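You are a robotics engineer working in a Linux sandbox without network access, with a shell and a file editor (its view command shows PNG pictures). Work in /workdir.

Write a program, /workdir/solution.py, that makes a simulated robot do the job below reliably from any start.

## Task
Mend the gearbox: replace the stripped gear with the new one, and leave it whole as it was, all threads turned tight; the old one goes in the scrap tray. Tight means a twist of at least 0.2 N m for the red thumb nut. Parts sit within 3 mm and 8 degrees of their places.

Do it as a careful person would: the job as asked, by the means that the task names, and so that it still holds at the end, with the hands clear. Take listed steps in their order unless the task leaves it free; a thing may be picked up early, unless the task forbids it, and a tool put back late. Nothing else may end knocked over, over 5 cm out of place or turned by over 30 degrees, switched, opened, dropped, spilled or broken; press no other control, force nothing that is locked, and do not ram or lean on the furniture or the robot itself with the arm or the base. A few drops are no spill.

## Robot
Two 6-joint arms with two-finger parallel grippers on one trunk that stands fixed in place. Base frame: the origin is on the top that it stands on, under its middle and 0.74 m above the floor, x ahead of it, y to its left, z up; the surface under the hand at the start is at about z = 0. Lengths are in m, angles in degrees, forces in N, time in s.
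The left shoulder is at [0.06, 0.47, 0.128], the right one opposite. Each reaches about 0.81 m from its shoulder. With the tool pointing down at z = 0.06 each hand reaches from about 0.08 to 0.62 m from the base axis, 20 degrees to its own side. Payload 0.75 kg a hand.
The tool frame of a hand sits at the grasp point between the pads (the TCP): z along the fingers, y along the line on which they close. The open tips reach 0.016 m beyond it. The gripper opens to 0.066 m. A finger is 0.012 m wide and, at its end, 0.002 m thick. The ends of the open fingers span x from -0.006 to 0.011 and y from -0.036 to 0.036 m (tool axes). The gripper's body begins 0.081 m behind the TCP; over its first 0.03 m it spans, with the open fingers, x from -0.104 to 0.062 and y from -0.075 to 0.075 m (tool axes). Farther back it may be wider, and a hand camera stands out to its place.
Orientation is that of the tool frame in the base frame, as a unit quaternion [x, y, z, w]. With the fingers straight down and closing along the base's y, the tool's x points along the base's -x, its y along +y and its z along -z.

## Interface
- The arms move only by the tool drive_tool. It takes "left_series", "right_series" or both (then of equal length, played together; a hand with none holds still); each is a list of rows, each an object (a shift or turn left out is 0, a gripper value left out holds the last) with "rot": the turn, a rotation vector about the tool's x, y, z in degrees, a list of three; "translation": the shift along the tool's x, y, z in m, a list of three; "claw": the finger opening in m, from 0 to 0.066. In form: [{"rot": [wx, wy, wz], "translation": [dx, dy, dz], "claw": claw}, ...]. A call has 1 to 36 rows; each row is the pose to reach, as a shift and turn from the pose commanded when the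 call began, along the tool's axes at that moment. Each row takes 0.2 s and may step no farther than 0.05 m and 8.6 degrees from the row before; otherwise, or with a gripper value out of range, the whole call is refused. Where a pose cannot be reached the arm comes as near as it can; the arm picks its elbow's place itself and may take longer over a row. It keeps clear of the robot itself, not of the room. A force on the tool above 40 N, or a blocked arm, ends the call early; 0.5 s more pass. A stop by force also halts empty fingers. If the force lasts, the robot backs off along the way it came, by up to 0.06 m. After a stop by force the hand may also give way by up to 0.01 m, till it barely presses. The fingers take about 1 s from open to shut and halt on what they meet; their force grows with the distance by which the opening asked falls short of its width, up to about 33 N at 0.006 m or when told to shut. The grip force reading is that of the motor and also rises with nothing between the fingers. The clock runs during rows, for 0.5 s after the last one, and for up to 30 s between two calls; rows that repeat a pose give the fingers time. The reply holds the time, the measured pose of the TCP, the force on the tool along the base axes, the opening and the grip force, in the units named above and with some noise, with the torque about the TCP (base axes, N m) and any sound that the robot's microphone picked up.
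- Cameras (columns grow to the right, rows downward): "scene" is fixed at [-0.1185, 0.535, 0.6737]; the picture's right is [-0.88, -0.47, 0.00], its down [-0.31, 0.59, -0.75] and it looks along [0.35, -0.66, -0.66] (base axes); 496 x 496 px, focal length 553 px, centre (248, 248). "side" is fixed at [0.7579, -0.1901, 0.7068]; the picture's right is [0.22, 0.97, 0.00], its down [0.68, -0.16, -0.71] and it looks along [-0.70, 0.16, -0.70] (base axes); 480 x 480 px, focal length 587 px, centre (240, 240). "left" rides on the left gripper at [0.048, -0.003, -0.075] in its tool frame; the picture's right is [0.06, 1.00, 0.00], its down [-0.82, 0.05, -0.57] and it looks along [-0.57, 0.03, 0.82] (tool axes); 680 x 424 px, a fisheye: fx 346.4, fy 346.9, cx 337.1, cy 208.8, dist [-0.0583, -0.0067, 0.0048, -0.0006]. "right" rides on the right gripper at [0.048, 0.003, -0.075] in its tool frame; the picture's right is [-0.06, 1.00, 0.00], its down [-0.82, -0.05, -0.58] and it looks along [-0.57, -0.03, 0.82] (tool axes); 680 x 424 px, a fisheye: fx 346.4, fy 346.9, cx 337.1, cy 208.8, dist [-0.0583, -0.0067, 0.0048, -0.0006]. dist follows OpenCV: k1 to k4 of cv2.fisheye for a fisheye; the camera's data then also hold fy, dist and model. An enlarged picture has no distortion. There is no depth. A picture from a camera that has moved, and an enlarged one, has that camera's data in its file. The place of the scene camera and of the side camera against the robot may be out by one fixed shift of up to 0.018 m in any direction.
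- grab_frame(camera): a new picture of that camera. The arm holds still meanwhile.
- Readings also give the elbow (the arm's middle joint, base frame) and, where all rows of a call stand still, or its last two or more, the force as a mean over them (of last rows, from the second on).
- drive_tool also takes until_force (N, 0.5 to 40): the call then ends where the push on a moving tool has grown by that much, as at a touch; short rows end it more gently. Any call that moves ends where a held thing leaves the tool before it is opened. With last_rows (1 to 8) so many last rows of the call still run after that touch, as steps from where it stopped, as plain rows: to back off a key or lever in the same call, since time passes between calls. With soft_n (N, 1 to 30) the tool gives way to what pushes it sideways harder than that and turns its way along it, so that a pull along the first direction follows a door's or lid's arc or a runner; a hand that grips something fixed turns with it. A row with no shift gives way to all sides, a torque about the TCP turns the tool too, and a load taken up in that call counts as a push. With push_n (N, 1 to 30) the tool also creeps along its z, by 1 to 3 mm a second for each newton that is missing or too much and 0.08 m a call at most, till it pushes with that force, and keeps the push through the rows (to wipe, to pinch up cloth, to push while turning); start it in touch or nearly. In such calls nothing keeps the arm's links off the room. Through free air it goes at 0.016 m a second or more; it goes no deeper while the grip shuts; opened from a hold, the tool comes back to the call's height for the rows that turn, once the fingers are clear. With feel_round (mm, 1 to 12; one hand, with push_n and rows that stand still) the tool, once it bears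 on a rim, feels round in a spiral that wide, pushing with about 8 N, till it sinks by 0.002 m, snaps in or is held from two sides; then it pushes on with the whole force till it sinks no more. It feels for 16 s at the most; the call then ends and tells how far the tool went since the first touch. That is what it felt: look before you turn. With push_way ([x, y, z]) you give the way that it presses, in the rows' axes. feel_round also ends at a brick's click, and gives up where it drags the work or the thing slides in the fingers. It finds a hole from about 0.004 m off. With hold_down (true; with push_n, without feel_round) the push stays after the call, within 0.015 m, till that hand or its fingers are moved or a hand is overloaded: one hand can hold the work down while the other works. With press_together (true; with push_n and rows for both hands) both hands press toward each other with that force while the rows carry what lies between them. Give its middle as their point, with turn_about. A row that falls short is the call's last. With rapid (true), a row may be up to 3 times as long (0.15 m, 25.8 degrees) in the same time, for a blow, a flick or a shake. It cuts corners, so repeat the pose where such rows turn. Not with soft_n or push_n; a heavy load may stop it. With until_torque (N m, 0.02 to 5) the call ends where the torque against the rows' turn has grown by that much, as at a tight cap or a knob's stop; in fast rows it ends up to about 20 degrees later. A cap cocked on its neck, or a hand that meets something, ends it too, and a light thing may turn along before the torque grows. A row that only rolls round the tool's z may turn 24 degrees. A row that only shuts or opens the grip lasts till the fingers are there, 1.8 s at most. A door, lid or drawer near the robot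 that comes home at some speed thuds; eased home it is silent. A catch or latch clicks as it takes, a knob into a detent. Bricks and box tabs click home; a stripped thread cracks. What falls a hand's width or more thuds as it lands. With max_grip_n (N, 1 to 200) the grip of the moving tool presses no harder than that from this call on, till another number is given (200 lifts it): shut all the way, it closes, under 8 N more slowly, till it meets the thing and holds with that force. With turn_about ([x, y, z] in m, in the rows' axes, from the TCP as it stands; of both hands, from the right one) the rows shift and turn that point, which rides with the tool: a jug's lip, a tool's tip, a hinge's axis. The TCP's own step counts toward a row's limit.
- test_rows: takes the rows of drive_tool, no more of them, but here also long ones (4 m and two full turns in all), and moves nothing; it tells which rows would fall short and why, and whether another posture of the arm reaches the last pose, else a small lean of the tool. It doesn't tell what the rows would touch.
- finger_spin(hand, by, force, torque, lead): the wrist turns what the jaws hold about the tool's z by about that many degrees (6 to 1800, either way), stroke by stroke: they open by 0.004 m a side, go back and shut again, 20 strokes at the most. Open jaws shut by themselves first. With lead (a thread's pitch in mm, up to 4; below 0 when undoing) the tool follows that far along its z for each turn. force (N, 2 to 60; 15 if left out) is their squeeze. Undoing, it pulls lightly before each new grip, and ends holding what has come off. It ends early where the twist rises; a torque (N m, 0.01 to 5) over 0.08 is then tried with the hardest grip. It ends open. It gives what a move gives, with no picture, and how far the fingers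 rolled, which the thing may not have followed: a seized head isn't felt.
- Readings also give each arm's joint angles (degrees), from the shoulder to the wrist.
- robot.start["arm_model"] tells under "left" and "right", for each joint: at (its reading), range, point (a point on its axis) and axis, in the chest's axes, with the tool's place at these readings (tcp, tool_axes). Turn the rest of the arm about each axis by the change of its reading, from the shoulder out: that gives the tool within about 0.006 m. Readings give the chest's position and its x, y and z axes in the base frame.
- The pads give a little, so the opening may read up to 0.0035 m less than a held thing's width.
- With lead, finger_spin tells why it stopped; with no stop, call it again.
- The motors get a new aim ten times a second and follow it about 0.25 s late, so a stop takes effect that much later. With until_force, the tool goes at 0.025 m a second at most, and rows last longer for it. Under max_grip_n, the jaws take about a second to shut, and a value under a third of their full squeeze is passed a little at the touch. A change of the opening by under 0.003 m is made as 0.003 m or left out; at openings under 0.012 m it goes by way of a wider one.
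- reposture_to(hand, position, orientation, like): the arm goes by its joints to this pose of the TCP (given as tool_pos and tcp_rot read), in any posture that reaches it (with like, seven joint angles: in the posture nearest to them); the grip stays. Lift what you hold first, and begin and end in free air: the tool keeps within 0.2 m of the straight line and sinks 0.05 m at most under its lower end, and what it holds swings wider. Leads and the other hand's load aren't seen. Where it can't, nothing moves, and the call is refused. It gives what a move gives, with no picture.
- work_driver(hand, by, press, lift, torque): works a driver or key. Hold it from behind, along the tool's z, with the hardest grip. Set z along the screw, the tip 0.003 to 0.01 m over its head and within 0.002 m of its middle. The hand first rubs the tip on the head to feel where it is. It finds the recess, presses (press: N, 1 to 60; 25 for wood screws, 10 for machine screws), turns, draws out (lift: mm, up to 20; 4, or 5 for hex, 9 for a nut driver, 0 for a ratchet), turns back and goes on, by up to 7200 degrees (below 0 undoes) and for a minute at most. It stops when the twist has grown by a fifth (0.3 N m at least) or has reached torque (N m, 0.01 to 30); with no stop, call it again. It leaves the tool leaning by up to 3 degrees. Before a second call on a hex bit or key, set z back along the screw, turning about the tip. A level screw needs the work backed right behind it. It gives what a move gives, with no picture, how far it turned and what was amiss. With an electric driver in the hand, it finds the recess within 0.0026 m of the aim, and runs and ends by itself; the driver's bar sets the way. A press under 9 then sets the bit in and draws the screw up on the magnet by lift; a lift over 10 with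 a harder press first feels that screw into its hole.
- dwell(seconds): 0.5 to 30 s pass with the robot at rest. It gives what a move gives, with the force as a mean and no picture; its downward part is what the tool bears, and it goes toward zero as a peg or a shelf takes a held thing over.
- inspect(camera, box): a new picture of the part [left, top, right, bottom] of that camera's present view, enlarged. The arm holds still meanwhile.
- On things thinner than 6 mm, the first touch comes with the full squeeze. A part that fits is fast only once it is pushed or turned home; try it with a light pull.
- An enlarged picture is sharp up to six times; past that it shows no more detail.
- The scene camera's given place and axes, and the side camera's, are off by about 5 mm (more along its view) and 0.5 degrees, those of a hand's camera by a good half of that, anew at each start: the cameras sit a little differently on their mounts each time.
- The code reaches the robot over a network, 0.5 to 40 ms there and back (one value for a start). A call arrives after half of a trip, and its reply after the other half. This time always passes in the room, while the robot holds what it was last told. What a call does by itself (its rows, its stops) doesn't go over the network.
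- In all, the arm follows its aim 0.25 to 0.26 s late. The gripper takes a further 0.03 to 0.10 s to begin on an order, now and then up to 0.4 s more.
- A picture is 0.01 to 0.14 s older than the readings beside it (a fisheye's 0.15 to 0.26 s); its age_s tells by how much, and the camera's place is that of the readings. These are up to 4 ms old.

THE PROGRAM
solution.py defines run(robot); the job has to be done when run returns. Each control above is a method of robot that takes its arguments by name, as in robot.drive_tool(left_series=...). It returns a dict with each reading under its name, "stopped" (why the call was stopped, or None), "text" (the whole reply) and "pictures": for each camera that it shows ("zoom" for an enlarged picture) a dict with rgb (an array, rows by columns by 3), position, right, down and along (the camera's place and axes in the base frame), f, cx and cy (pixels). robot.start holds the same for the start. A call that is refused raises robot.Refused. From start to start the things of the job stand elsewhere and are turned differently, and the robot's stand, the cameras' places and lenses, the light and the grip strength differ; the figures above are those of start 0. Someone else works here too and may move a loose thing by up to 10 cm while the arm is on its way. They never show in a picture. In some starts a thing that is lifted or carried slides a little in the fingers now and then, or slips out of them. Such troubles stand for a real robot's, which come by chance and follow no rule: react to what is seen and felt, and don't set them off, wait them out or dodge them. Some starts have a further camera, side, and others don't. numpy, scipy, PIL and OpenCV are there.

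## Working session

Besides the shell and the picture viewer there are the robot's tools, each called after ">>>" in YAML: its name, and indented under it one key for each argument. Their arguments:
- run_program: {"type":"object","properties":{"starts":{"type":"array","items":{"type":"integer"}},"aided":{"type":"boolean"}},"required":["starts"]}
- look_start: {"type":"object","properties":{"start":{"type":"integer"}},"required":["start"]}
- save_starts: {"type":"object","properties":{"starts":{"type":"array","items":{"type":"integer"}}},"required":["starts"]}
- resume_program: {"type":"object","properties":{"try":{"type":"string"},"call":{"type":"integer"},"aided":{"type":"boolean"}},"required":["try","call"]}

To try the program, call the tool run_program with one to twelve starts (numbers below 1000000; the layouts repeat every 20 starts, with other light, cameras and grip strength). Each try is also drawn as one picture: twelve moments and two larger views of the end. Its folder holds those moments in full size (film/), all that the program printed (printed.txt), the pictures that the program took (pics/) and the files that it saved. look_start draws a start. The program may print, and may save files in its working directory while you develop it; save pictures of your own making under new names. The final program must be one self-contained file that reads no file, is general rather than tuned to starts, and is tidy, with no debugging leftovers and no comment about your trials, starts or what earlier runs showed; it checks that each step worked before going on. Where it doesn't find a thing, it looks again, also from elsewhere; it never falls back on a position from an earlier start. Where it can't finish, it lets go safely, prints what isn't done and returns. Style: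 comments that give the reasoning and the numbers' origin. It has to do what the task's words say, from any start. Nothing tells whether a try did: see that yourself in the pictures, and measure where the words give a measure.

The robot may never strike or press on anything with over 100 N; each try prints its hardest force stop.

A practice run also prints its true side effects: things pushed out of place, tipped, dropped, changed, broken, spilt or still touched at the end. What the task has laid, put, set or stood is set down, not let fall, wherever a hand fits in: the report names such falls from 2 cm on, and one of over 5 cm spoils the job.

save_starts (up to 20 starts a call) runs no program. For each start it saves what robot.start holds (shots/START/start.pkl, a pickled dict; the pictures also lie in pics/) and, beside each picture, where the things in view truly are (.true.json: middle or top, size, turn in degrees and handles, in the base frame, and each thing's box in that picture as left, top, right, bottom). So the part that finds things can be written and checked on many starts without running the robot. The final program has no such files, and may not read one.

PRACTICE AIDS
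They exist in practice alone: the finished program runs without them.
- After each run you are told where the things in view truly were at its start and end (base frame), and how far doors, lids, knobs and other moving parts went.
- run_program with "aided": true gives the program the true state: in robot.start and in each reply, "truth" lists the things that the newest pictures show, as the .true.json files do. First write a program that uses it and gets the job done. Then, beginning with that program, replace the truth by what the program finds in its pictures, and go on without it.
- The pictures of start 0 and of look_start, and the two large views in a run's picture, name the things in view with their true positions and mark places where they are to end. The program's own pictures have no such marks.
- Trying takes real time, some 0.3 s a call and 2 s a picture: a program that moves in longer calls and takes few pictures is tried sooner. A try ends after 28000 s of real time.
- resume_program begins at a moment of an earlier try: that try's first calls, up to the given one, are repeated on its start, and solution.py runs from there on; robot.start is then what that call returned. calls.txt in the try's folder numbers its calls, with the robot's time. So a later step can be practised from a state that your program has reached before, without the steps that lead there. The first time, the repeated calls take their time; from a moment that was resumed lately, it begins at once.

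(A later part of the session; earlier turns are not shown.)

```bash
cd /workdir/dev; cat src/60_sight.py
```

```text
# ---------------------------------------------------------------- what the robot knows of the bench

def is_grey(rgb):
    return (np.ptp(rgb, axis=-1) < 0.33 * light(rgb)) & ~is_mat(rgb)


# The fixture's grey plate is about as bright as the mat, and counts half for both of these.
def is_pale(rgb, mat):
    return is_grey(rgb) * np.interp(light(rgb) / mat, (0.7, 1.3), (0, 1))


def is_black(rgb, mat):
    return is_grey(rgb) * np.interp(light(rgb) / mat, (0.7, 1.3), (1, 0))


def is_brown(rgb, mat):
    return (tint(rgb, "red") > 0.15) & (tint(rgb, "yellow") > 0.1)


def is_red(rgb, mat=None):
    return (tint(rgb, "red") > 0.4) & (tint(rgb, "yellow") < 0.15)


def is_blue(rgb, mat=None):
    return tint(rgb, "blue") > 0.25


class Part:
    """A loose thing. It is on its `seat` in the gearbox, in a `hand`, or lies at `pose` (None while it is lost)."""

    def __init__(self, name, model, colour, seat=None):
        self.name, self.model, self.colour, self.seat = name, model, colour, seat
        self.seated, self.hand, self.in_hand, self.pose = seat is not None, None, None, None
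        self.near = None  # where it was last known to be


def scan(view, model, pose, reach, rise, turn, grain=2.5):
    """The best three poses near one, as (score, pose), in steps of `grain` pixels.

    It searches `reach` sideways, `rise` along the line of sight and `turn` about the model's axis.
    """
    camera, eye = inverse(view.pose), carry(inverse(pose), view.pose[:3, 3])
    edges = model.edges(eye)
    shown = np.flatnonzero(view.shows(view.project(carry(pose, edges.points))))
    if len(shown) < 20:
        return []
    sparse = edges.only(np.random.default_rng(0).permutation(shown)[:120])
    radius, step = norm(sparse.points[:, :2]).max(), max(grain * norm(eye) / view.focal[0], 0.0007)
    tries = lattice(span(reach, step), span(reach, step), span(rise, step * norm(eye) / radius),
                    span(min(turn, model.period / 2 - step / radius / 2), step / radius))
    poses = np.tile(np.eye(4), (len(tries), 1, 1))
    poses[:, :3, :3] = about(2, tries[:, 3])
    poses[:, :3, 3] = tries[:, :3] + tries[:, 2:3] * np.r_[eye[:2] / eye[2], 0]
    poses = pose @ poses
    scores = np.concatenate([outline_scores(view, sparse, camera @ poses[k:k + 2000], 0.6 * step) for k in range(0, len(poses), 2000)])
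    return [(scores[k], poses[k]) for k in np.argsort(-scores)[:3]]


def refine(view, model, guesses, spread, reach, rise, turn, reaches=(4, 3, 2)):
    """Fits a model to the picture near one of the guessed poses (base frame). Gives the pose and the fit.

    Teeth and lobes repeat, so a scan first finds the right one. The fit, with
    the prior `spread` about its guess, starts from the best few finds.
    """
    finds = [(score, start, guess) for guess in guesses for score, start in scan(view, model, guess, reach, rise, turn)]
    camera, best = inverse(view.pose), (guesses[0], Fit(np.zeros(6), None))
    for _, start, guess in sorted(finds, key=lambda find: -find[0])[:min(3 * len(guesses), 24)]:
        fit = fit_edges(view, [model.edges], lambda x: [camera @ nudged(guess, x)], np.zeros(6), np.diag(np.square(spread)),
                        reaches, gap(start, guess))
        if fit.met > best[1].met:
            best = nudged(guess, fit.x), fit
    return best


class Ground:
    """The bench from above: where pictures showed bare mat, and how high all else may stand."""

    CELL = 0.0025

    def __init__(self):
        self.corner = np.array([-0.1, -0.6])
        self.shape = (320, 480)
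        self.points = np.c_[self.corner + self.CELL * lattice(*map(np.arange, self.shape)), np.zeros(np.prod(self.shape))]
        self.forget()

    def forget(self):
        self.ever_bare, self.now_bare = np.zeros((2, *self.shape), bool)
        self.heights = np.zeros(self.shape)

    def cells(self, points):
        return tuple(np.moveaxis(np.clip((points[..., :2] - self.corner) / self.CELL + 0.5, 0, np.add(self.shape, -1)).astype(int), -1, 0))

    def sample(self, view, height=0.0):
        """The picture's colours on a level plane, and which cells it shows no flatter than 25 degrees."""
        sight = self.points + height * UP - view.pose[:3, 3]
        at = view.pixels(sight @ view.pose[:3, :3])
        shown = view.shows(at) & (-sight[:, 2] > 0.42 * norm(sight))
        return view.colours(at).reshape(*self.shape, 3), shown.reshape(self.shape)

    def take_in(self, view):
        colours, shown = self.sample(view)
        bare = is_mat(colours) & shown
        self.ever_bare |= bare
        self.now_bare[shown] = bare[shown]

    def covered(self, bodies, margin):
        inside = [plan_distances(solids, carry(inverse(pose), self.points)).min(0) < margin for pose, solids in bodies]
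        return np.any(inside, 0).reshape(self.shape)

    def looks_bare(self, view, pose, model):
        """Whether the picture shows only mat where the model is to stand, as far as it shows that place."""
        colours, shown = self.sample(view)
        return (self.covered([(pose, model.plan)], 0.004) & shown & ~is_mat(colours)).sum() < 25  # cells; a nut covers 100

    def raise_unknown(self, known):
        """Gives a height to whatever is neither mat nor known.

        It may be a bin, or the leaflet, which leans away from the robot at 60
        degrees and is 0.27 m high. Behind the mat's far edge stands a wall.
        """
        unknown = ndimage.binary_opening(~(self.ever_bare | self.covered(known, 0.010)), np.ones((7, 7)))
        unknown |= ndimage.binary_closing(unknown, np.ones((12, 1)))  # a greenish stripe across it is no gap
        unknown[:self.cells(np.array([0.07, 0]))[0]] = False  # behind the shoulders there is only the robot
        height = np.zeros(self.shape[1])
        for k, row in enumerate(unknown):
            self.heights[k] = height = row * np.clip(height + 1.8 * self.CELL, 0.07, 0.28)
        self.heights[np.flatnonzero(self.ever_bare.sum(1) > 40).max():] = 0.28
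        self.heights = ndimage.maximum_filter(self.heights, 5)

    def likeness(self, view, model, colour, height):
        """Scores places and turns, 0 to 1, by how the model's plan has the colour and its surroundings do not."""
        colours, shown = self.sample(view, height)
        mat = shown & is_mat(colours)
        field = (shown * (colour(colours, np.median(light(colours[mat])) if mat.any() else 100) - 0.5)).astype(np.float32)
        radius = norm(skin(model.plan)[:, :2]).max()
        offsets = span(radius + 0.03, self.CELL)
        around = lattice(offsets, offsets, [0])
        best, turns = np.zeros(self.shape), np.zeros(self.shape)
        for yaw in [0] if isinstance(model, Wheel) else np.arange(0, np.pi, 0.006 / radius):
            distance = plan_distances(model.plan, carry(flat(0, 0, 0, -yaw), around)).min(0)
            inside, ring = distance < -0.002, np.abs(distance - 0.005 - 0.4 * model.thickness) < 0.004
            kernel = (inside / inside.sum() - ring / ring.sum()).reshape(len(offsets), -1)
            score = cv2.filter2D(field, -1, kernel, borderType=cv2.BORDER_CONSTANT)
            turns, best = np.where(score > best, yaw, turns), np.maximum(score, best)
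        peaks = np.flatnonzero((best > 0.3) & (best == ndimage.maximum_filter(best, 15)))
        return sorted(((best.flat[k], flat(*self.points[k, :2], 0, turns.flat[k])) for k in peaks), key=lambda find: -find[0])


NEAR, FAR = (8, 4, 3), (24, 12, 6, 3, 3)  # search ranges in pixels, for a good and for a rough first guess


class Sight:
    """Calibration and the places of things, as the hand cameras show them."""

    def __init__(self, robot):
        self.belief = Belief()
        self.ground = Ground()
        self.arms = [Arm(robot, side, self.belief) for side in ("left", "right")]
        self.belief.add("fixture", [0.03, 0.03, 0.1])
        self.found = False
        self.belief.add("case", [0.0008, 0.0008, 0.4 * DEG])
        seats = [flat(0, y, z) for y, z in zip(SHAFT_Y, SHOULDER_Z)]
        self.old = Part("stripped gear", GEAR, is_brown, seats[0])
        self.new = Part("new gear", GEAR, is_pale, seats[0])
        self.new.seated = False
        self.middle = Part("middle gear", GEAR, is_black, seats[1])
        self.output = Part("output gear", GEAR, is_pale, seats[2])
        self.bridge = Part("bridge", BRIDGE, is_blue, flat(0, 0, POST_TOP))
        self.nuts = [Part(name + " nut", NUT, is_red, flat(0, y, BRIDGE_TOP)) for name, y in zip(("first", "second"), STUD_Y)]
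        self.tray = Part("scrap tray", TRAY, is_red)
        self.parts = [self.old, self.new, self.middle, self.output, self.bridge, *self.nuts, self.tray]

    def fixture(self, x=None):
        a, b, yaw = self.belief.of("fixture", x)
        return flat(a, b, 0, yaw)

    def gearbox(self, x=None):
        a, b, yaw = self.belief.of("case", x)
        return self.fixture(x) @ flat(a, b, 0, yaw)

    def pose_of(self, part):
        if part.hand:
            return part.hand.tool @ part.in_hand
        return self.gearbox() @ part.seat if part.seated else part.pose

    def gearbox_solids(self, without=None):
        """The case and what is seated in it, in the gearbox's frame."""
        shifts = [(p.model.solids, p.seat[:3, 3]) for p in self.parts if p.seated and p is not without]
        return CASE_SOLIDS + [np.add(solid, (x, y, 0, 0, 0, z, z)) for solids, (x, y, z) in shifts for solid in solids]

    def bodies(self, without=None):
        """Everything of known shape that stands on the bench, as (pose, solids)."""
        loose = [(p.pose, p.model.solids) for p in self.parts if not (p.seated or p.hand or p.pose is None or p is without)]
        own = [(np.eye(4), MAST)] + [(flat(*arm.chain.shoulder[:2]), FOOT) for arm in self.arms]
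        return own + [(self.gearbox(), FIXTURE + self.gearbox_solids(without))] * self.found + loose

    def place_camera(self, view):
        view.pose = view.arm.tool_at(view.q) @ view.arm.lens()

    def sight_fingers(self, view):
        """Finds how the camera sits on the hand from the fingers' outline."""
        edges = finger_edges(view.width)
        bare, view.free = view.free, np.ones_like(view.free)
        fit = fit_edges(view, [lambda eye: edges], lambda x: [inverse(view.arm.lens(x))], self.belief.x, self.belief.cov, (20, 8, 4, 3))
        view.free = bare
        view.fits.append(fit)  # DEV
        return self.accept(view, fit, 0.75)

    def accept(self, view, fit, share):
        if fit.share < share or fit.met < 40:
            return False
        self.belief.x, self.belief.cov = fit.x, fit.cov
        self.place_camera(view)
        return True

    def fit_gearbox(self, view, mean, guess, reaches):
        """Fits the fixture and the case; this calibrates the arm as well."""
        solids, arm = self.gearbox_solids(), view.arm

        def unhidden(outline):
            def model(eye):
                edges = outline(eye)
                return edges.only(~hidden_by(solids, eye, edges.points))
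            return model

        def place(x):
            camera = inverse(arm.tool_at(view.q, x) @ arm.lens(x))
            return camera @ self.fixture(x), camera @ self.gearbox(x)

        fit = fit_edges(view, [unhidden(fixture_edges), unhidden(case_edges)], place, mean, self.belief.cov, reaches, guess)
        view.fits.append(fit)  # DEV
        return fit

    def sight_gearbox(self, view):
        """Says whether the gearbox was seen about where it is thought to be."""
        return any(self.accept(view, self.fit_gearbox(view, self.belief.x, None, reaches), 0.65) for reaches in (NEAR, FAR))

    def discover_gearbox(self, views):
        """Finds the shut gearbox anywhere in these pictures, by its blue bridge with a red nut on each end.

        The case looks alike from both ends and only its fixture does not, so
        both ways round are fitted and the best fit of all decides.
        """
        fits = []
        for view in views:
            for _, pose in self.ground.likeness(view, BRIDGE, lambda rgb, mat: is_blue(rgb) | is_red(rgb), BRIDGE_TOP)[:2]:
                pose, fit = refine(view, BRIDGE, [raised(pose, POST_TOP)], np.r_[[0.01] * 3, 0.01, 0.01, 0.1], 0.006, 0, 3 * DEG)
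                for flip in (0, np.pi) if fit.share > 0.3 else ():
                    guess = self.belief.x.copy()
                    self.belief.of("fixture", guess)[:] = *pose[:2, 3], wrapped(yaw_of(pose) + flip)
                    fits.append((view, self.fit_gearbox(view, self.belief.x if self.found else guess, guess, FAR)))
        say("   discover", [(round(f.share, 2), f.met) for _, f in fits])  # DEV
        seen = bool(fits) and self.accept(*max(fits, key=lambda find: find[1].met * find[1].share), 0.75)
        self.found |= seen
        return seen

    def sight_part(self, view, part, reach=0.006, rise=0.0):
        """Fits a part where it is thought to be. Gives its pose, or None if it is not seen there."""
        pose, fit = refine(view, part.model, [self.pose_of(part)], np.r_[0.005, 0.005, 0.002 + rise, [0.5 * DEG] * 2, 30 * DEG],
                           reach, rise, np.pi if isinstance(part.model, Wheel) else 4 * DEG)
        view.fits.append(fit)  # DEV
        say("   part", part.name, round(fit.share, 2), mm(gap(pose, self.pose_of(part))[:3]), "z", mm(pose[2, 3]))  # DEV
        if fit.share < 0.55 or fit.met < 30:
            return None
        if part.seated and view.gearbox_seen and part is not self.bridge:
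            # A picture gives a wheel's distance to 2.5 mm but its pin's place to 0.7 mm, so it slides along the line of sight to the pin.
            ray = carry(pose, part.model.thickness * UP) - view.pose[:3, 3]
            ray /= norm(ray)
            pose[:3, 3] += ray * (gap(self.pose_of(part), pose)[:2] @ ray[:2]) / (ray[:2] @ ray[:2] + (0.7 / 2.5) ** 2)
            say("      on pin", mm(gap(pose, self.pose_of(part))[:3]))  # DEV
        return self.label_end(view, pose) if part is self.bridge and not part.seated else pose

    def label_end(self, view, pose):
        """The bridge's pose, turned end for end if the picture shows its white label at the other end."""
        at = view.project([carry(pose, BRIDGE.label * (1, end, 1)) for end in (1, -1)])
        white = view.shows(at).all(1) * (0.6 - is_blue(view.colours(at)).mean(1))
        return pose @ flat(0, 0, 0, np.pi * (white[1] > white[0] + 0.3))

    def suspects(self, view, part):
        """Places where the picture has the part's colour and size, on the mat and not taken by another part."""
        finds = self.ground.likeness(view, part.model, part.colour, part.model.thickness / 2)
        others = [self.pose_of(p) for p in self.parts if p is not part and p.model is part.model and not p.hand]
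        ring = (norm(skin(part.model.plan)[:, :2]).max() + 0.012) * radial(np.arange(24) * 15 * DEG)
        return [(score, pose) for score, pose in finds
                if self.ground.ever_bare[self.ground.cells(pose[:3, 3] + ring)].mean() > 0.4
                and all(other is None or norm(other[:2, 3] - pose[:2, 3]) > 0.015 for other in others)]

    def sight_load(self, view, part):
        """Fits the held part in the fingers, where it may have slid or tipped about the closing line. Says whether it was seen."""
        tool, pivot = view.arm.tool, frame(at=carry(part.in_hand, part.model.grip_height * UP))
        finds = []
        for tip, reach in [(0, 0.003), (0, 0.008)] + [(tip * way, 0.005) for tip in (7, 14, 21, 28) for way in (1, -1)]:
            guess = tool @ pivot @ frame(about(1, tip * DEG)) @ inverse(pivot) @ part.in_hand
            finds.append(refine(view, part.model, [guess], np.r_[[0.002] * 3, [3 * DEG] * 2, 30 * DEG], reach, reach,
                                2 * DEG if part.model is BRIDGE else np.pi))
            if finds[-1][1].share > 0.85:
                break
        pose, fit = max(finds, key=lambda find: find[1].share * (find[1].met >= 25))
        view.fits.append(fit)  # DEV
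        seen = fit.share > 0.6 and fit.met >= 25
        say("   load", part.name, round(fit.share, 2), mm(gap(inverse(tool) @ pose, part.in_hand)[:3]), "tilt", round(np.arccos(min(1, (inverse(tool) @ pose)[:3, 2] @ part.in_hand[:3, 2])) / DEG, 1), "w", mm(view.width), len(finds))  # DEV
        if seen:
            part.in_hand = inverse(tool) @ pose
        return seen
```

```bash
cd /workdir/dev; cat src/70_plan.py
```

```text
# ---------------------------------------------------------------- planning

HEADROOM = STUD_TOP + 0.018  # the hand and its load cross the bench no lower than this
# Margins, from ample to the least that will do: the room round the fingers (the hand's
# body gets three times that), and the leeway by which a joint may pass its planned limit.
MARGINS = (0.004, 0.0), (0.0015, 0.0), (0.0015, 1.0 * DEG), (0.001, 1.7 * DEG)
SPARE_OPENING = 0.012
TURNS = np.array([flat(0, 0, 0, yaw) for yaw in np.radians(np.arange(-180, 180, 7.5))])
# The bridge's holes let it rock by 4 degrees on the studs, which spares the arm some reach.
CANTS = np.radians([0, -1.5, 1.5, -3, 3])


def grip_pose(model, yaw=0.0, lean=0.0, slide=0.0):
    """The tool's pose in a part's frame. `slide` moves the grip along the bridge.

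    The fingers' lowest corner stays at the model's tip height, and the pads'
    middle line meets the part's axis. A nut sits on the tool's own axis
    instead, so that rolling the wrist turns it.
    """
    turn = hand_turn(yaw, lean)
    beyond = (model.grip_height - model.tip_height - TIP_HALF_WIDTH * abs(np.sin(lean))) / np.cos(lean)
    return frame(turn, (0, slide, model.grip_height) + turn @ ((0, 0, beyond) - TIP * (model is not NUT, 1, 1)))


def grips(model):
    """Ways to hold a part, the most upright first.

    Close to the robot the waist's limit calls for a lean. One that tips the
    camera down is better than one that tips it up.
    """
    if model is BRIDGE:
        ways = lattice((-90, 90), span(50, 5), span(0.06, 0.02))
    else:
        ways = lattice([0], span(50, 2.5), [0])
    costs = np.abs(ways) @ (0, 0.1, 40) + 0.7 * (ways[:, 1] < 0)
    return (grip_pose(model, *ways[k] * (DEG, DEG, 1)) for k in np.argsort(costs, kind="stable"))


def hand_points(*openings):
    """Points on the hand in the tool's frame, with the fingers at each opening, and how many slacks of room each needs."""
    fingers = np.vstack([on_finger(FINGER_SKIN, side, opening) for side in (-1, 1) for opening in openings])
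    return np.vstack([fingers, BODY_POINTS]), np.r_[np.ones(len(fingers)), np.full(len(BODY_POINTS), 3)]


class Planner(Sight):
    """Chooses arms, grips, places and ways that are within reach and touch nothing."""

    def __init__(self, robot):
        super().__init__(robot)
        self.bad_spots = []  # places on the mat that turned out to be taken
        self.bad_poses = []  # poses that a hand failed to get to in the present step

    def load(self, arm):
        return next((part for part in self.parts if part.hand is arm), None)

    def is_clear(self, points, room, bodies):
        """Whether points keep their room from everything. Solids count from the bench up, so the way straight up is clear too."""
        floor = self.ground.heights[self.ground.cells(points)] + np.maximum(room - 0.005, -0.001)  # the fingers may brush the mat
        if (points[:, 2] < floor).any():
            return False
        for pose, solids in bodies:
            tops = np.array(solids)[:, 6:] + pose[2, 3]
            low = points[:, 2] < tops.max() + room
            near = plan_distances(solids, carry(inverse(pose), points[low])) < room[low]
            if (near & (points[low, 2] < tops + np.maximum(room[low] - 0.003, 0.0003))).any():
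                return False
        return True

    def best_site(self, arm, part, grip, sites, costs, slack, leeway):
        """The cheapest of the part's possible poses that this arm, holding it so, can come down on. Gives (cost, site)."""
        tools = sites @ grip
        q = arm.joints_for(tools)
        usable = arm.chain.allows(q, leeway)
        for bad in self.bad_poses:
            usable &= (norm(tools[:, :2, 3] - bad[:2, 3]) > 0.015) | (norm(tools[:, :3, 0] - bad[:3, 0]) > 20 * DEG)
        usable = np.flatnonzero(usable)
        above = tools[usable]
        above[:, 2, 3] += np.maximum(HEADROOM - sites[usable, 2, 3], 0)
        usable = usable[arm.chain.allows(arm.joints_for(above), leeway)]
        # Little roll keeps moves short, and a well bent arm holds its line best.
        costs = (costs + 0.15 * np.abs(q[:, 5]) + 1.5 * np.maximum(90 * DEG - q[:, 2], 0))[usable]
        points, shares = hand_points(part.model.across, part.model.across + SPARE_OPENING)
        bodies = self.bodies(part) if len(usable) else []
        for k in np.argsort(costs)[:100]:
            if self.is_clear(carry(tools[usable[k]], points), slack * shares, bodies):
                return costs[k], sites[usable[k]]
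        return None

    def sites_at(self, part, pose):
        """A part's poses at one place, with their costs: a wheel may lie any way round, and the bridge may rock."""
        if part.model is BRIDGE:
            return np.array([pose @ frame(rotation([0, cant, 0])) for cant in CANTS]), 40 * np.abs(CANTS)
        return pose @ TURNS, np.zeros(len(TURNS))

    def seat_sites(self, part):
        return self.sites_at(part, self.gearbox() @ part.seat)

    def tray_sites(self, part):
        """The tray's floor, its middle first; the wheel stays 6 mm from the walls."""
        spots = lattice(span(0.026, 0.013), span(0.016, 0.016), [TRAY.floor])
        sites = np.concatenate([flat(*carry(self.tray.pose, spot)[:2], TRAY.floor) @ TURNS for spot in spots])
        return sites, np.repeat(100 * norm(spots[:, :2]), len(TURNS))

    def parking_sites(self, part):
        """Bare mat near the part's seat, with room for the fingers all round."""
        bare = ndimage.binary_closing(self.ground.ever_bare, np.ones((3, 3))) & ~self.ground.covered(self.bodies(part), 0.008)
        rooms = [ndimage.distance_transform_edt(mask) * Ground.CELL for mask in (bare, bare & self.ground.now_bare)]
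        spots = lattice(np.arange(0.06, 0.5, 0.02), span(0.42, 0.02), [0])
        turns = TURNS[::2] if part.model is BRIDGE else TURNS[::4]
        sites = np.repeat(turns[None], len(spots), 0)
        sites[..., :3, 3] = spots[:, None]
        sites = sites.reshape(-1, 4, 4)
        _, _, dx, dy, radius, _, _ = part.model.plan[0]
        spine = self.ground.cells(sites[:, None, :3, 3] + sites[:, None, :3, 1] * span(dy, 0.022)[:, None])
        room, fresh = (r[spine].min(1) - radius - dx for r in rooms)
        away = lambda point: norm(sites[:, :2, 3] - point[:2])
        costs = 10 * away((self.gearbox() @ part.seat)[:3, 3]) + 100 * np.maximum(0.03 - room, 0) + 2 * (fresh < 0.008)
        costs += sum(5 * (away(spot) < 0.06) for spot in self.bad_spots)
        costs += sum(30 * np.maximum(0.24 - away(arm.chain.shoulder), 0) for arm in self.arms)  # a folded arm has few grips
        open_air = ndimage.distance_transform_edt(self.ground.heights == 0) * Ground.CELL
        costs += 10 * np.maximum(0.15 - open_air[self.ground.cells(sites[:, :3, 3])], 0)  # the hand's body reaches that far out
        if part.model is BRIDGE:
            costs += 0.3 * np.abs(np.arctan2(sites[:, 1, 0], sites[:, 0, 0]))
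        return sites[room > 0.012], costs[room > 0.012]

    def choose_grip(self, part, goals):
        """An arm and its pose on the part, such that it can also put the part on one of the goals."""
        pose = self.pose_of(part)
        starts = self.sites_at(part, flat(*pose[:3, 3], yaw_of(pose)))
        for margin in MARGINS[:-1]:
            for grip in grips(part.model):
                plans = []
                for arm in self.arms:
                    take = self.best_site(arm, part, grip, *starts, *margin)
                    put = take and self.best_site(arm, part, grip, *goals, *margin)
                    if put:
                        plans.append((take[0] + put[0], arm, take[1] @ grip))
                if plans:
                    return min(plans, key=lambda plan: plan[0])[1:]
        return None

    def choose_site(self, part, goals):
        """Where the part goes, as it now lies in the fingers. That differs a little from the plan, hence one more margin."""
        for margin in MARGINS:
            found = self.best_site(part.hand, part, inverse(part.in_hand), *goals, *margin)
            if found:
                return found[1]
        return None

    def choose_strokes(self, nut):
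        """An arm and its poses through the longest stroke, up to half a turn counterclockwise, in which it can follow the nut."""
        # The fingers' ends stay 6.5 mm over the bridge, for open fingers that sank beside it would push the case.
        pose = flat(*self.pose_of(nut)[:2, 3], BRIDGE_TOP + 0.0065 - NUT.tip_height)
        points, shares = hand_points(NUT.across, NUT.across + SPARE_OPENING)
        bodies, best = self.bodies(nut), None
        for lean, arm in ((lean, arm) for lean in np.radians(span(40, 2.5)) for arm in self.arms):
            tools = pose @ TURNS @ grip_pose(NUT, 0, lean)
            q = arm.joints_for(tools)
            good = arm.chain.allows(q)
            for k in np.flatnonzero(good):
                good[k] = self.is_clear(carry(tools[k], points), 0.003 * shares, bodies)
            for first in np.flatnonzero(good):
                run = (first + np.arange(25)) % len(TURNS)
                whole = good[run] & np.r_[True, np.abs(np.diff(q[run, 5])) < np.pi]  # the roll cannot pass its own end
                run = run[np.cumprod(whole) > 0]
                cost = 24 / len(run) + 4 * abs(lean) + (lean != 0) + 0.5 * (lean < 0) \
                    + 0.15 * abs(q[run, 5].mean()) + 1.5 * max(90 * DEG - q[first, 2], 0)
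                if len(run) > 4 and (best is None or cost < best[0]):
                    best = cost, arm, tools[run]
        if best is None:
            raise Trouble(f"no arm can turn the {nut.name}")
        return best[1:]

    def vantage(self, arm, point, distance, yaw, lean=5 * DEG):
        """A pose near that yaw and lean whose camera has the point in the free upper part of its picture."""
        sight = arm.lens()[:3, :3] @ (0, -np.sin(20 * DEG), np.cos(20 * DEG))
        ways = lattice(np.radians(np.arange(-180, 180, 15)), np.radians(np.arange(-30, 41, 5)))
        points, shares = hand_points(0.066)
        for way in sorted(ways, key=lambda way: abs(wrapped(way[0] - yaw)) + 2 * abs(way[1] - lean)):
            turn = hand_turn(*way)
            tool = frame(turn, point - turn @ (distance * sight + arm.lens()[:3, 3]))
            if arm.chain.allows(arm.joints_for(tool)) and self.is_clear(carry(tool, points), 0.008 * shares, self.bodies()):
                return tool
        return None

    def way_to(self, arm, goal, opening, headroom=HEADROOM):
        """Joint angles for going straight up, across and straight down. Where something is in the way, the hand goes over or before it."""
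        points, shares = hand_points(arm.width, opening or arm.width)
        load = self.load(arm)
        if load:
            points = np.vstack([points, carry(load.in_hand, skin(load.model.solids))])
            shares = np.pad(shares, (0, len(points) - len(shares)), constant_values=2)
        lowest = lambda tool: carry(tool, points)[:, 2].min()

        def upright(tool):
            rise = max(headroom - lowest(tool), 0)
            return [raised(tool, height) for height in np.linspace(0, rise, 2 + int(rise / 0.02))]

        up, down = upright(arm.tool), upright(goal)[::-1]
        ends = arm.joints_for([up[-1], down[0]])
        share = np.linspace(0, 1, 2 + int(np.abs((ends[1] - ends[0]) / np.radians([4, 4, 5, 7, 7, 7])).max()))
        line = np.interp(share, (0, 1), (lowest(up[-1]), lowest(down[0])))
        level = [raised(tool, height - lowest(tool)) for tool, height in zip(map(arm.tool_at, np.linspace(*ends, len(share))), line)]
        nearest, bodies = min(up[-1][0, 3], down[0][0, 3]), self.bodies()
        for slack, hump, pull, steep in lattice((0.004, 0.001), (0, 0.05, 0.1, 0.15, 0.2), (0, 1), (4, 100)):
            corners = [nudged(tool, weight * np.r_[pull * min(nearest - tool[0, 3], 0), 0, hump, 0, 0, 0])
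                       for tool, weight in zip(level, np.minimum(steep * np.minimum(share, 1 - share), 1))]
            across = [nudged(a, gap(b, a) * t) for a, b in zip(corners, corners[1:])
                      for t in np.linspace(0, 1, 1 + int(norm(gap(b, a)[:3]) / 0.045), endpoint=False)] + corners[-1:]
            if all(arm.chain.allows(arm.joints_for(tool), 1.5 * DEG) and self.is_clear(carry(tool, points), slack * shares, bodies)
                   for tool in across[1:-1]):
                return [arm.joints_for(stretch) for stretch in (up, across, down)]
        self.bad_poses.append(goal)
        raise Trouble(f"there is no free way for the {arm.side} hand")
```

```bash
cd /workdir/dev; sed -n 1,260p src/80_job.py
```

```text
# ---------------------------------------------------------------- the job

# A nut runs 6.2 turns, at 1 mm each, between the thread's start and the bridge.
THREAD_TURNS, THREAD_START = 6.2, BRIDGE_TOP + 0.006
# The twist to reach, over the joints' friction: well above the 0.2 N m asked, and below the 0.55 at which the pads slip.
TIGHT = 0.34
TRIES = 8  # for each step


class Mender(Planner):
    """The steps of the job. Each checks its result and raises Trouble where it failed."""

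    def __init__(self, robot):
        super().__init__(robot)
        self.robot, self.resting = robot, set()
        self.steps = self.plan_steps()

    # ------------------------------------------------------------ moving and looking

    def travel(self, arm, goal, opening=None):
        """Takes a hand to a pose, after the other has made room."""
        for other in self.arms:
            if other is not arm:
                self.rest(other)
        self.resting.discard(arm)
        self.cross(arm, goal, opening)

    def cross(self, arm, goal, opening):
        # Until the bench is mapped, the hands stay as high as they began.
        up, across, down = self.way_to(arm, goal, opening, HEADROOM if self.found else 0.22)
        if norm(up[-1] - up[0]) > DEG:
            arm.follow(up[1:], touching=True, rest=0)
            self.check(arm)
        if not arm.aim_known:
            arm.restate_aim()
        arm.follow(np.vstack([across[1:], down[1:]]), claw=None if opening is None or abs(opening - arm.width) < 0.002 else opening)
        if not arm.stopped and norm(gap(goal, arm.tool)[:3]) > 0.015:
            arm.aim_known, arm.stopped = False, "fell short of its place"
        self.check(arm)

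    def rest(self, arm):
        """Parks a hand straight ahead of its shoulder, out of the other's reach."""
        if arm not in self.resting:
            self.cross(arm, frame(hand_turn(0), arm.chain.shoulder + (0.2, -0.03 * arm.sign, 0.13)), None)
            self.resting.add(arm)

    def check(self, arm):
        """Raises Trouble if the hand has lost its load or its last move was cut short."""
        load = self.load(arm)
        if load and arm.width < load.model.across - 0.006:
            load.near, load.hand, load.pose = arm.tool[:2, 3], None, None
            raise Trouble(f"the {load.name} slipped out of the fingers")
        if arm.stopped:
            self.bad_poses.append(arm.goal)
            raise Trouble(f"the {arm.side} hand {arm.stopped}")

    def look(self, arm):
        """Takes a picture and updates the load's pose in the fingers, the calibration and the map from it."""
        view, load = arm.picture(), self.load(arm)
        self.check(arm)
        if load:
            upright = load.in_hand[:3, 2]
            view.load_seen = self.sight_load(view, load)
            if upright @ load.in_hand[:3, 2] < np.cos(4 * DEG):
                raise Trouble(f"the {load.name} has tipped in the fingers")  # the hand needs another pose for it
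            for solid in load.model.solids:
                view.hide(carry(self.pose_of(load), skin([solid])), 3 if view.load_seen else 20)
        view.gearbox_seen = self.sight_gearbox(view)
        self.ground.take_in(view)
        return view

    def overlook(self, arm, side=0.21):
        """Poses high up whose pictures together cover this arm's half of the bench, each a strip above the fingers."""
        for lean in (-14, 5, 24):
            turn = hand_turn(0, lean * DEG)
            yield frame(turn, (0.2, side * arm.sign, 0.49) + arm.chain.hand * turn[:, 2])

    # ------------------------------------------------------------ finding things

    def survey(self):
        """Finds the gearbox, calibrates both arms on it, maps the bench and finds the tray and the new gear."""
        views = []
        for side in (0.21, 0.15, 0.3):
            for arm in self.arms:
                for pose in self.overlook(arm, side):
                    self.cross(arm, pose, 0.066)
                    views.append(arm.picture())
                    self.sight_fingers(views[-1])
            for view in views:
                self.place_camera(view)
            if self.discover_gearbox(views):
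                break
        else:
            raise Trouble("the gearbox was not found")
        for view in views:
            self.place_camera(view)
            self.sight_gearbox(view) or self.discover_gearbox([view])
        self.map_bench(views)
        for arm in self.arms:
            sightings = 0
            for distance, yaw in ((0.25, 0), (0.19, 60), (0.19, -60), (0.22, 30), (0.22, -30)):
                pose = self.vantage(arm, carry(self.gearbox(), (0, 0.03 * arm.sign, 0.03)), distance, yaw * DEG)
                if pose is not None and sightings < 3:
                    self.travel(arm, pose)
                    views.append(arm.picture())
                    self.sight_fingers(views[-1])
                    sightings += self.sight_gearbox(views[-1]) or self.discover_gearbox(views[-1:])
            if not sightings:
                raise Trouble(f"the {arm.side} camera does not make out the gearbox")
        self.map_bench(views)

    def map_bench(self, views):
        self.ground.forget()
        for view in views:
            self.place_camera(view)
            self.ground.take_in(view)
        for part in (self.tray, self.new):
            finds = [find for view in views for find in self.suspects(view, part)]
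            part.pose = max(finds, key=lambda find: find[0])[1] if finds else None
        self.ground.raise_unknown([(pose, TRAY.plan if solids is TRAY.solids else solids) for pose, solids in self.bodies()])

    def search(self, part):
        """Looks for a part that is not where it was thought to be: near there first, then over the whole bench."""
        point = np.r_[self.gearbox()[:2, 3] if part.near is None else part.near, 0]
        arms = sorted(self.arms, key=lambda arm: norm(arm.chain.shoulder - point))
        seat = None if part.seat is None else self.gearbox() @ part.seat
        if seat is not None and norm(seat[:2, 3] - point[:2]) < 0.08 and self.find_on_seat(part, arms):
            return
        poses = [(arm, self.vantage(arm, point, 0.3, yaw * DEG)) for arm in arms for yaw in (0, 90, -90)]
        for arm, pose in poses + [(arm, pose) for arm in arms for pose in self.overlook(arm)]:
            if pose is not None:
                self.travel(arm, pose, None if self.load(arm) else 0.066)
                view = self.look(arm)
                finds = [find for find in self.suspects(view, part) if find[0] > 0.6]
                if finds:
                    part.pose = self.label_end(view, finds[0][1]) if part is self.bridge else finds[0][1]
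                    return
        raise Trouble(f"the {part.name} was not found")

    def find_on_seat(self, part, arms):
        """A part that slips out over its shaft or stud slides back down it."""
        for arm in arms:
            pose = self.vantage(arm, (self.gearbox() @ part.seat)[:3, 3], 0.14, 0)
            if pose is not None:
                self.travel(arm, pose, 0.066)
                view = self.look(arm)
                part.seated = True
                part.seated = self.sight_part(view, part, 0.002, 0.008) is not None
                return part.seated
        return False

    def mislay(self, part):
        part.near, part.seated, part.pose = self.pose_of(part)[:2, 3], False, None
        raise Trouble(f"the {part.name} is not where it was")

    # ------------------------------------------------------------ taking and putting

    def clear_height(self, part):
        """How far over its grip the hand is clear of a part and of the pin that it sits on."""
        return max(part.model.height + 0.02, (part.model.pin_top + 0.01 - part.seat[2, 3]) * part.seated)

    def take(self, part, goals):
        """Picks a part up, with a grip that suits where it is to go."""
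        plan = self.choose_grip(part, goals(part)) or self.choose_grip(part, self.parking_sites(part))
        if plan is None:
            self.bad_poses.clear()
            raise Trouble(f"no hand can take the {part.name}")
        (arm, tool), model, planned = plan, part.model, self.pose_of(part)
        opening = model.across + SPARE_OPENING
        self.travel(arm, raised(tool, self.clear_height(part)), opening)
        pose = self.sight_part(self.look(arm), part, *((0.002, 0.008) if part.seated else (0.010, 0)))
        if pose is None:
            self.mislay(part)
        if not part.seated:
            part.pose = pose
        twist = wrapped(yaw_of(pose) - yaw_of(planned)) if model is BRIDGE else 0
        if abs(twist) > 10 * DEG:
            raise Trouble("the bridge lies the other way round")
        tool = flat(*pose[:3, 3], twist) @ flat(*-planned[:3, 3]) @ tool
        above = raised(tool, model.height - model.tip_height + 0.004)
        arm.line(above, 0.01)
        arm.settle(above, 0.0012)
        if not arm.stopped:
            arm.line(tool, 0.005, touching=True)
        if norm(gap(tool, arm.tool)[:3]) < 0.005:
            arm.settle(tool, 0.001, 4)
        if arm.stopped or norm(gap(tool, arm.tool)[:3]) > 0.003:
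            self.bad_poses.append(tool)
            raise Trouble(f"the fingers do not get down round the {part.name}")
        arm.grip(0)
        if abs(arm.width - model.across) > 0.003:
            arm.grip(opening)
            raise Trouble(f"the fingers missed the {part.name}")
        closing = arm.tool[:3, 1]
        pose = nudged(pose, np.r_[0, 0, 0, np.cross(closing, UP) * closing[2]])  # the pads square the part up between them
        was_seated, part.in_hand = part.seated, inverse(arm.tool) @ pose
        part.hand, part.seated = arm, False
        if was_seated:
            self.draw_off(part)

    def draw_off(self, part):
        """Lifts a part off its shaft or studs, after a light pull has shown that it is free."""
        arm, start = part.hand, part.hand.tool
        arm.line(raised(start, 0.006 + 2 * arm.give()), 0.002, touching=True)
        self.check(arm)
        if arm.tool[2, 3] - start[2, 3] < 0.003:
            arm.line(start, 0.003, touching=True)
            self.let_go(part, True)
            raise Trouble(f"the {part.name} is still fast")
        arm.line(raised(start, part.model.pin_top + 0.008 - part.seat[2, 3]), 0.004, touching=True, rest=0)
        self.check(arm)

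    def lower(self, part, over, bottom):
        """Leads the held part down until it stands, pushing harder only where it sticks. Gives its height.

        over(height) is the tool's pose with the part's underside at that height.
        """
        arm, pushes = part.hand, 1
        height = lambda: self.pose_of(part)[2, 3]
        arm.line(over(bottom + 0.001), 0.004, touching=True)
        for _ in range(8):
            self.check(arm)
            if arm.force[2] > 25:  # more than the joints' friction accounts for
                break
            before, give = height(), arm.give()
            arm.line(over(before - pushes * give), 0.002, touching=True, rest=1)
            if before - height() < 0.35 * give:
                pushes += 1
                if height() < bottom + 0.0015 or pushes > 3:
                    break
        self.check(arm)
        say("   lowered", mm(height() - bottom), arm.force)  # DEV
        return height()

    def let_go(self, part, seated):
        """Opens the fingers and lifts them clear."""
        arm, pose = part.hand, self.pose_of(part)
        arm.grip(part.model.across + SPARE_OPENING)
        part.hand, part.seated, part.pose = None, seated, flat(*pose[:3, 3], yaw_of(pose))
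        arm.line(raised(arm.tool, self.clear_height(part)), 0.008, touching=True)

    def set_down(self, part, goals):
        """Stands the held part on the mat or in the tray."""
        arm, site = part.hand, self.choose_site(part, goals(part))
        if site is None:
            self.bad_poses.clear()
            if goals == self.tray_sites:
                self.set_down(part, self.parking_sites)
            raise Trouble(f"the {part.name} cannot be set down with this grip")
        over = lambda height: raised(site, height - site[2, 3]) @ inverse(part.in_hand)
        self.travel(arm, over(0.055))
        view = self.look(arm)
        if goals == self.tray_sites:
            pose = self.sight_part(view, self.tray, 0.012)
            if pose is None:
                self.mislay(self.tray)
            site[:2, 3] += pose[:2, 3] - self.tray.pose[:2, 3]
            self.tray.pose = flat(*pose[:2, 3], 0, yaw_of(pose))
```

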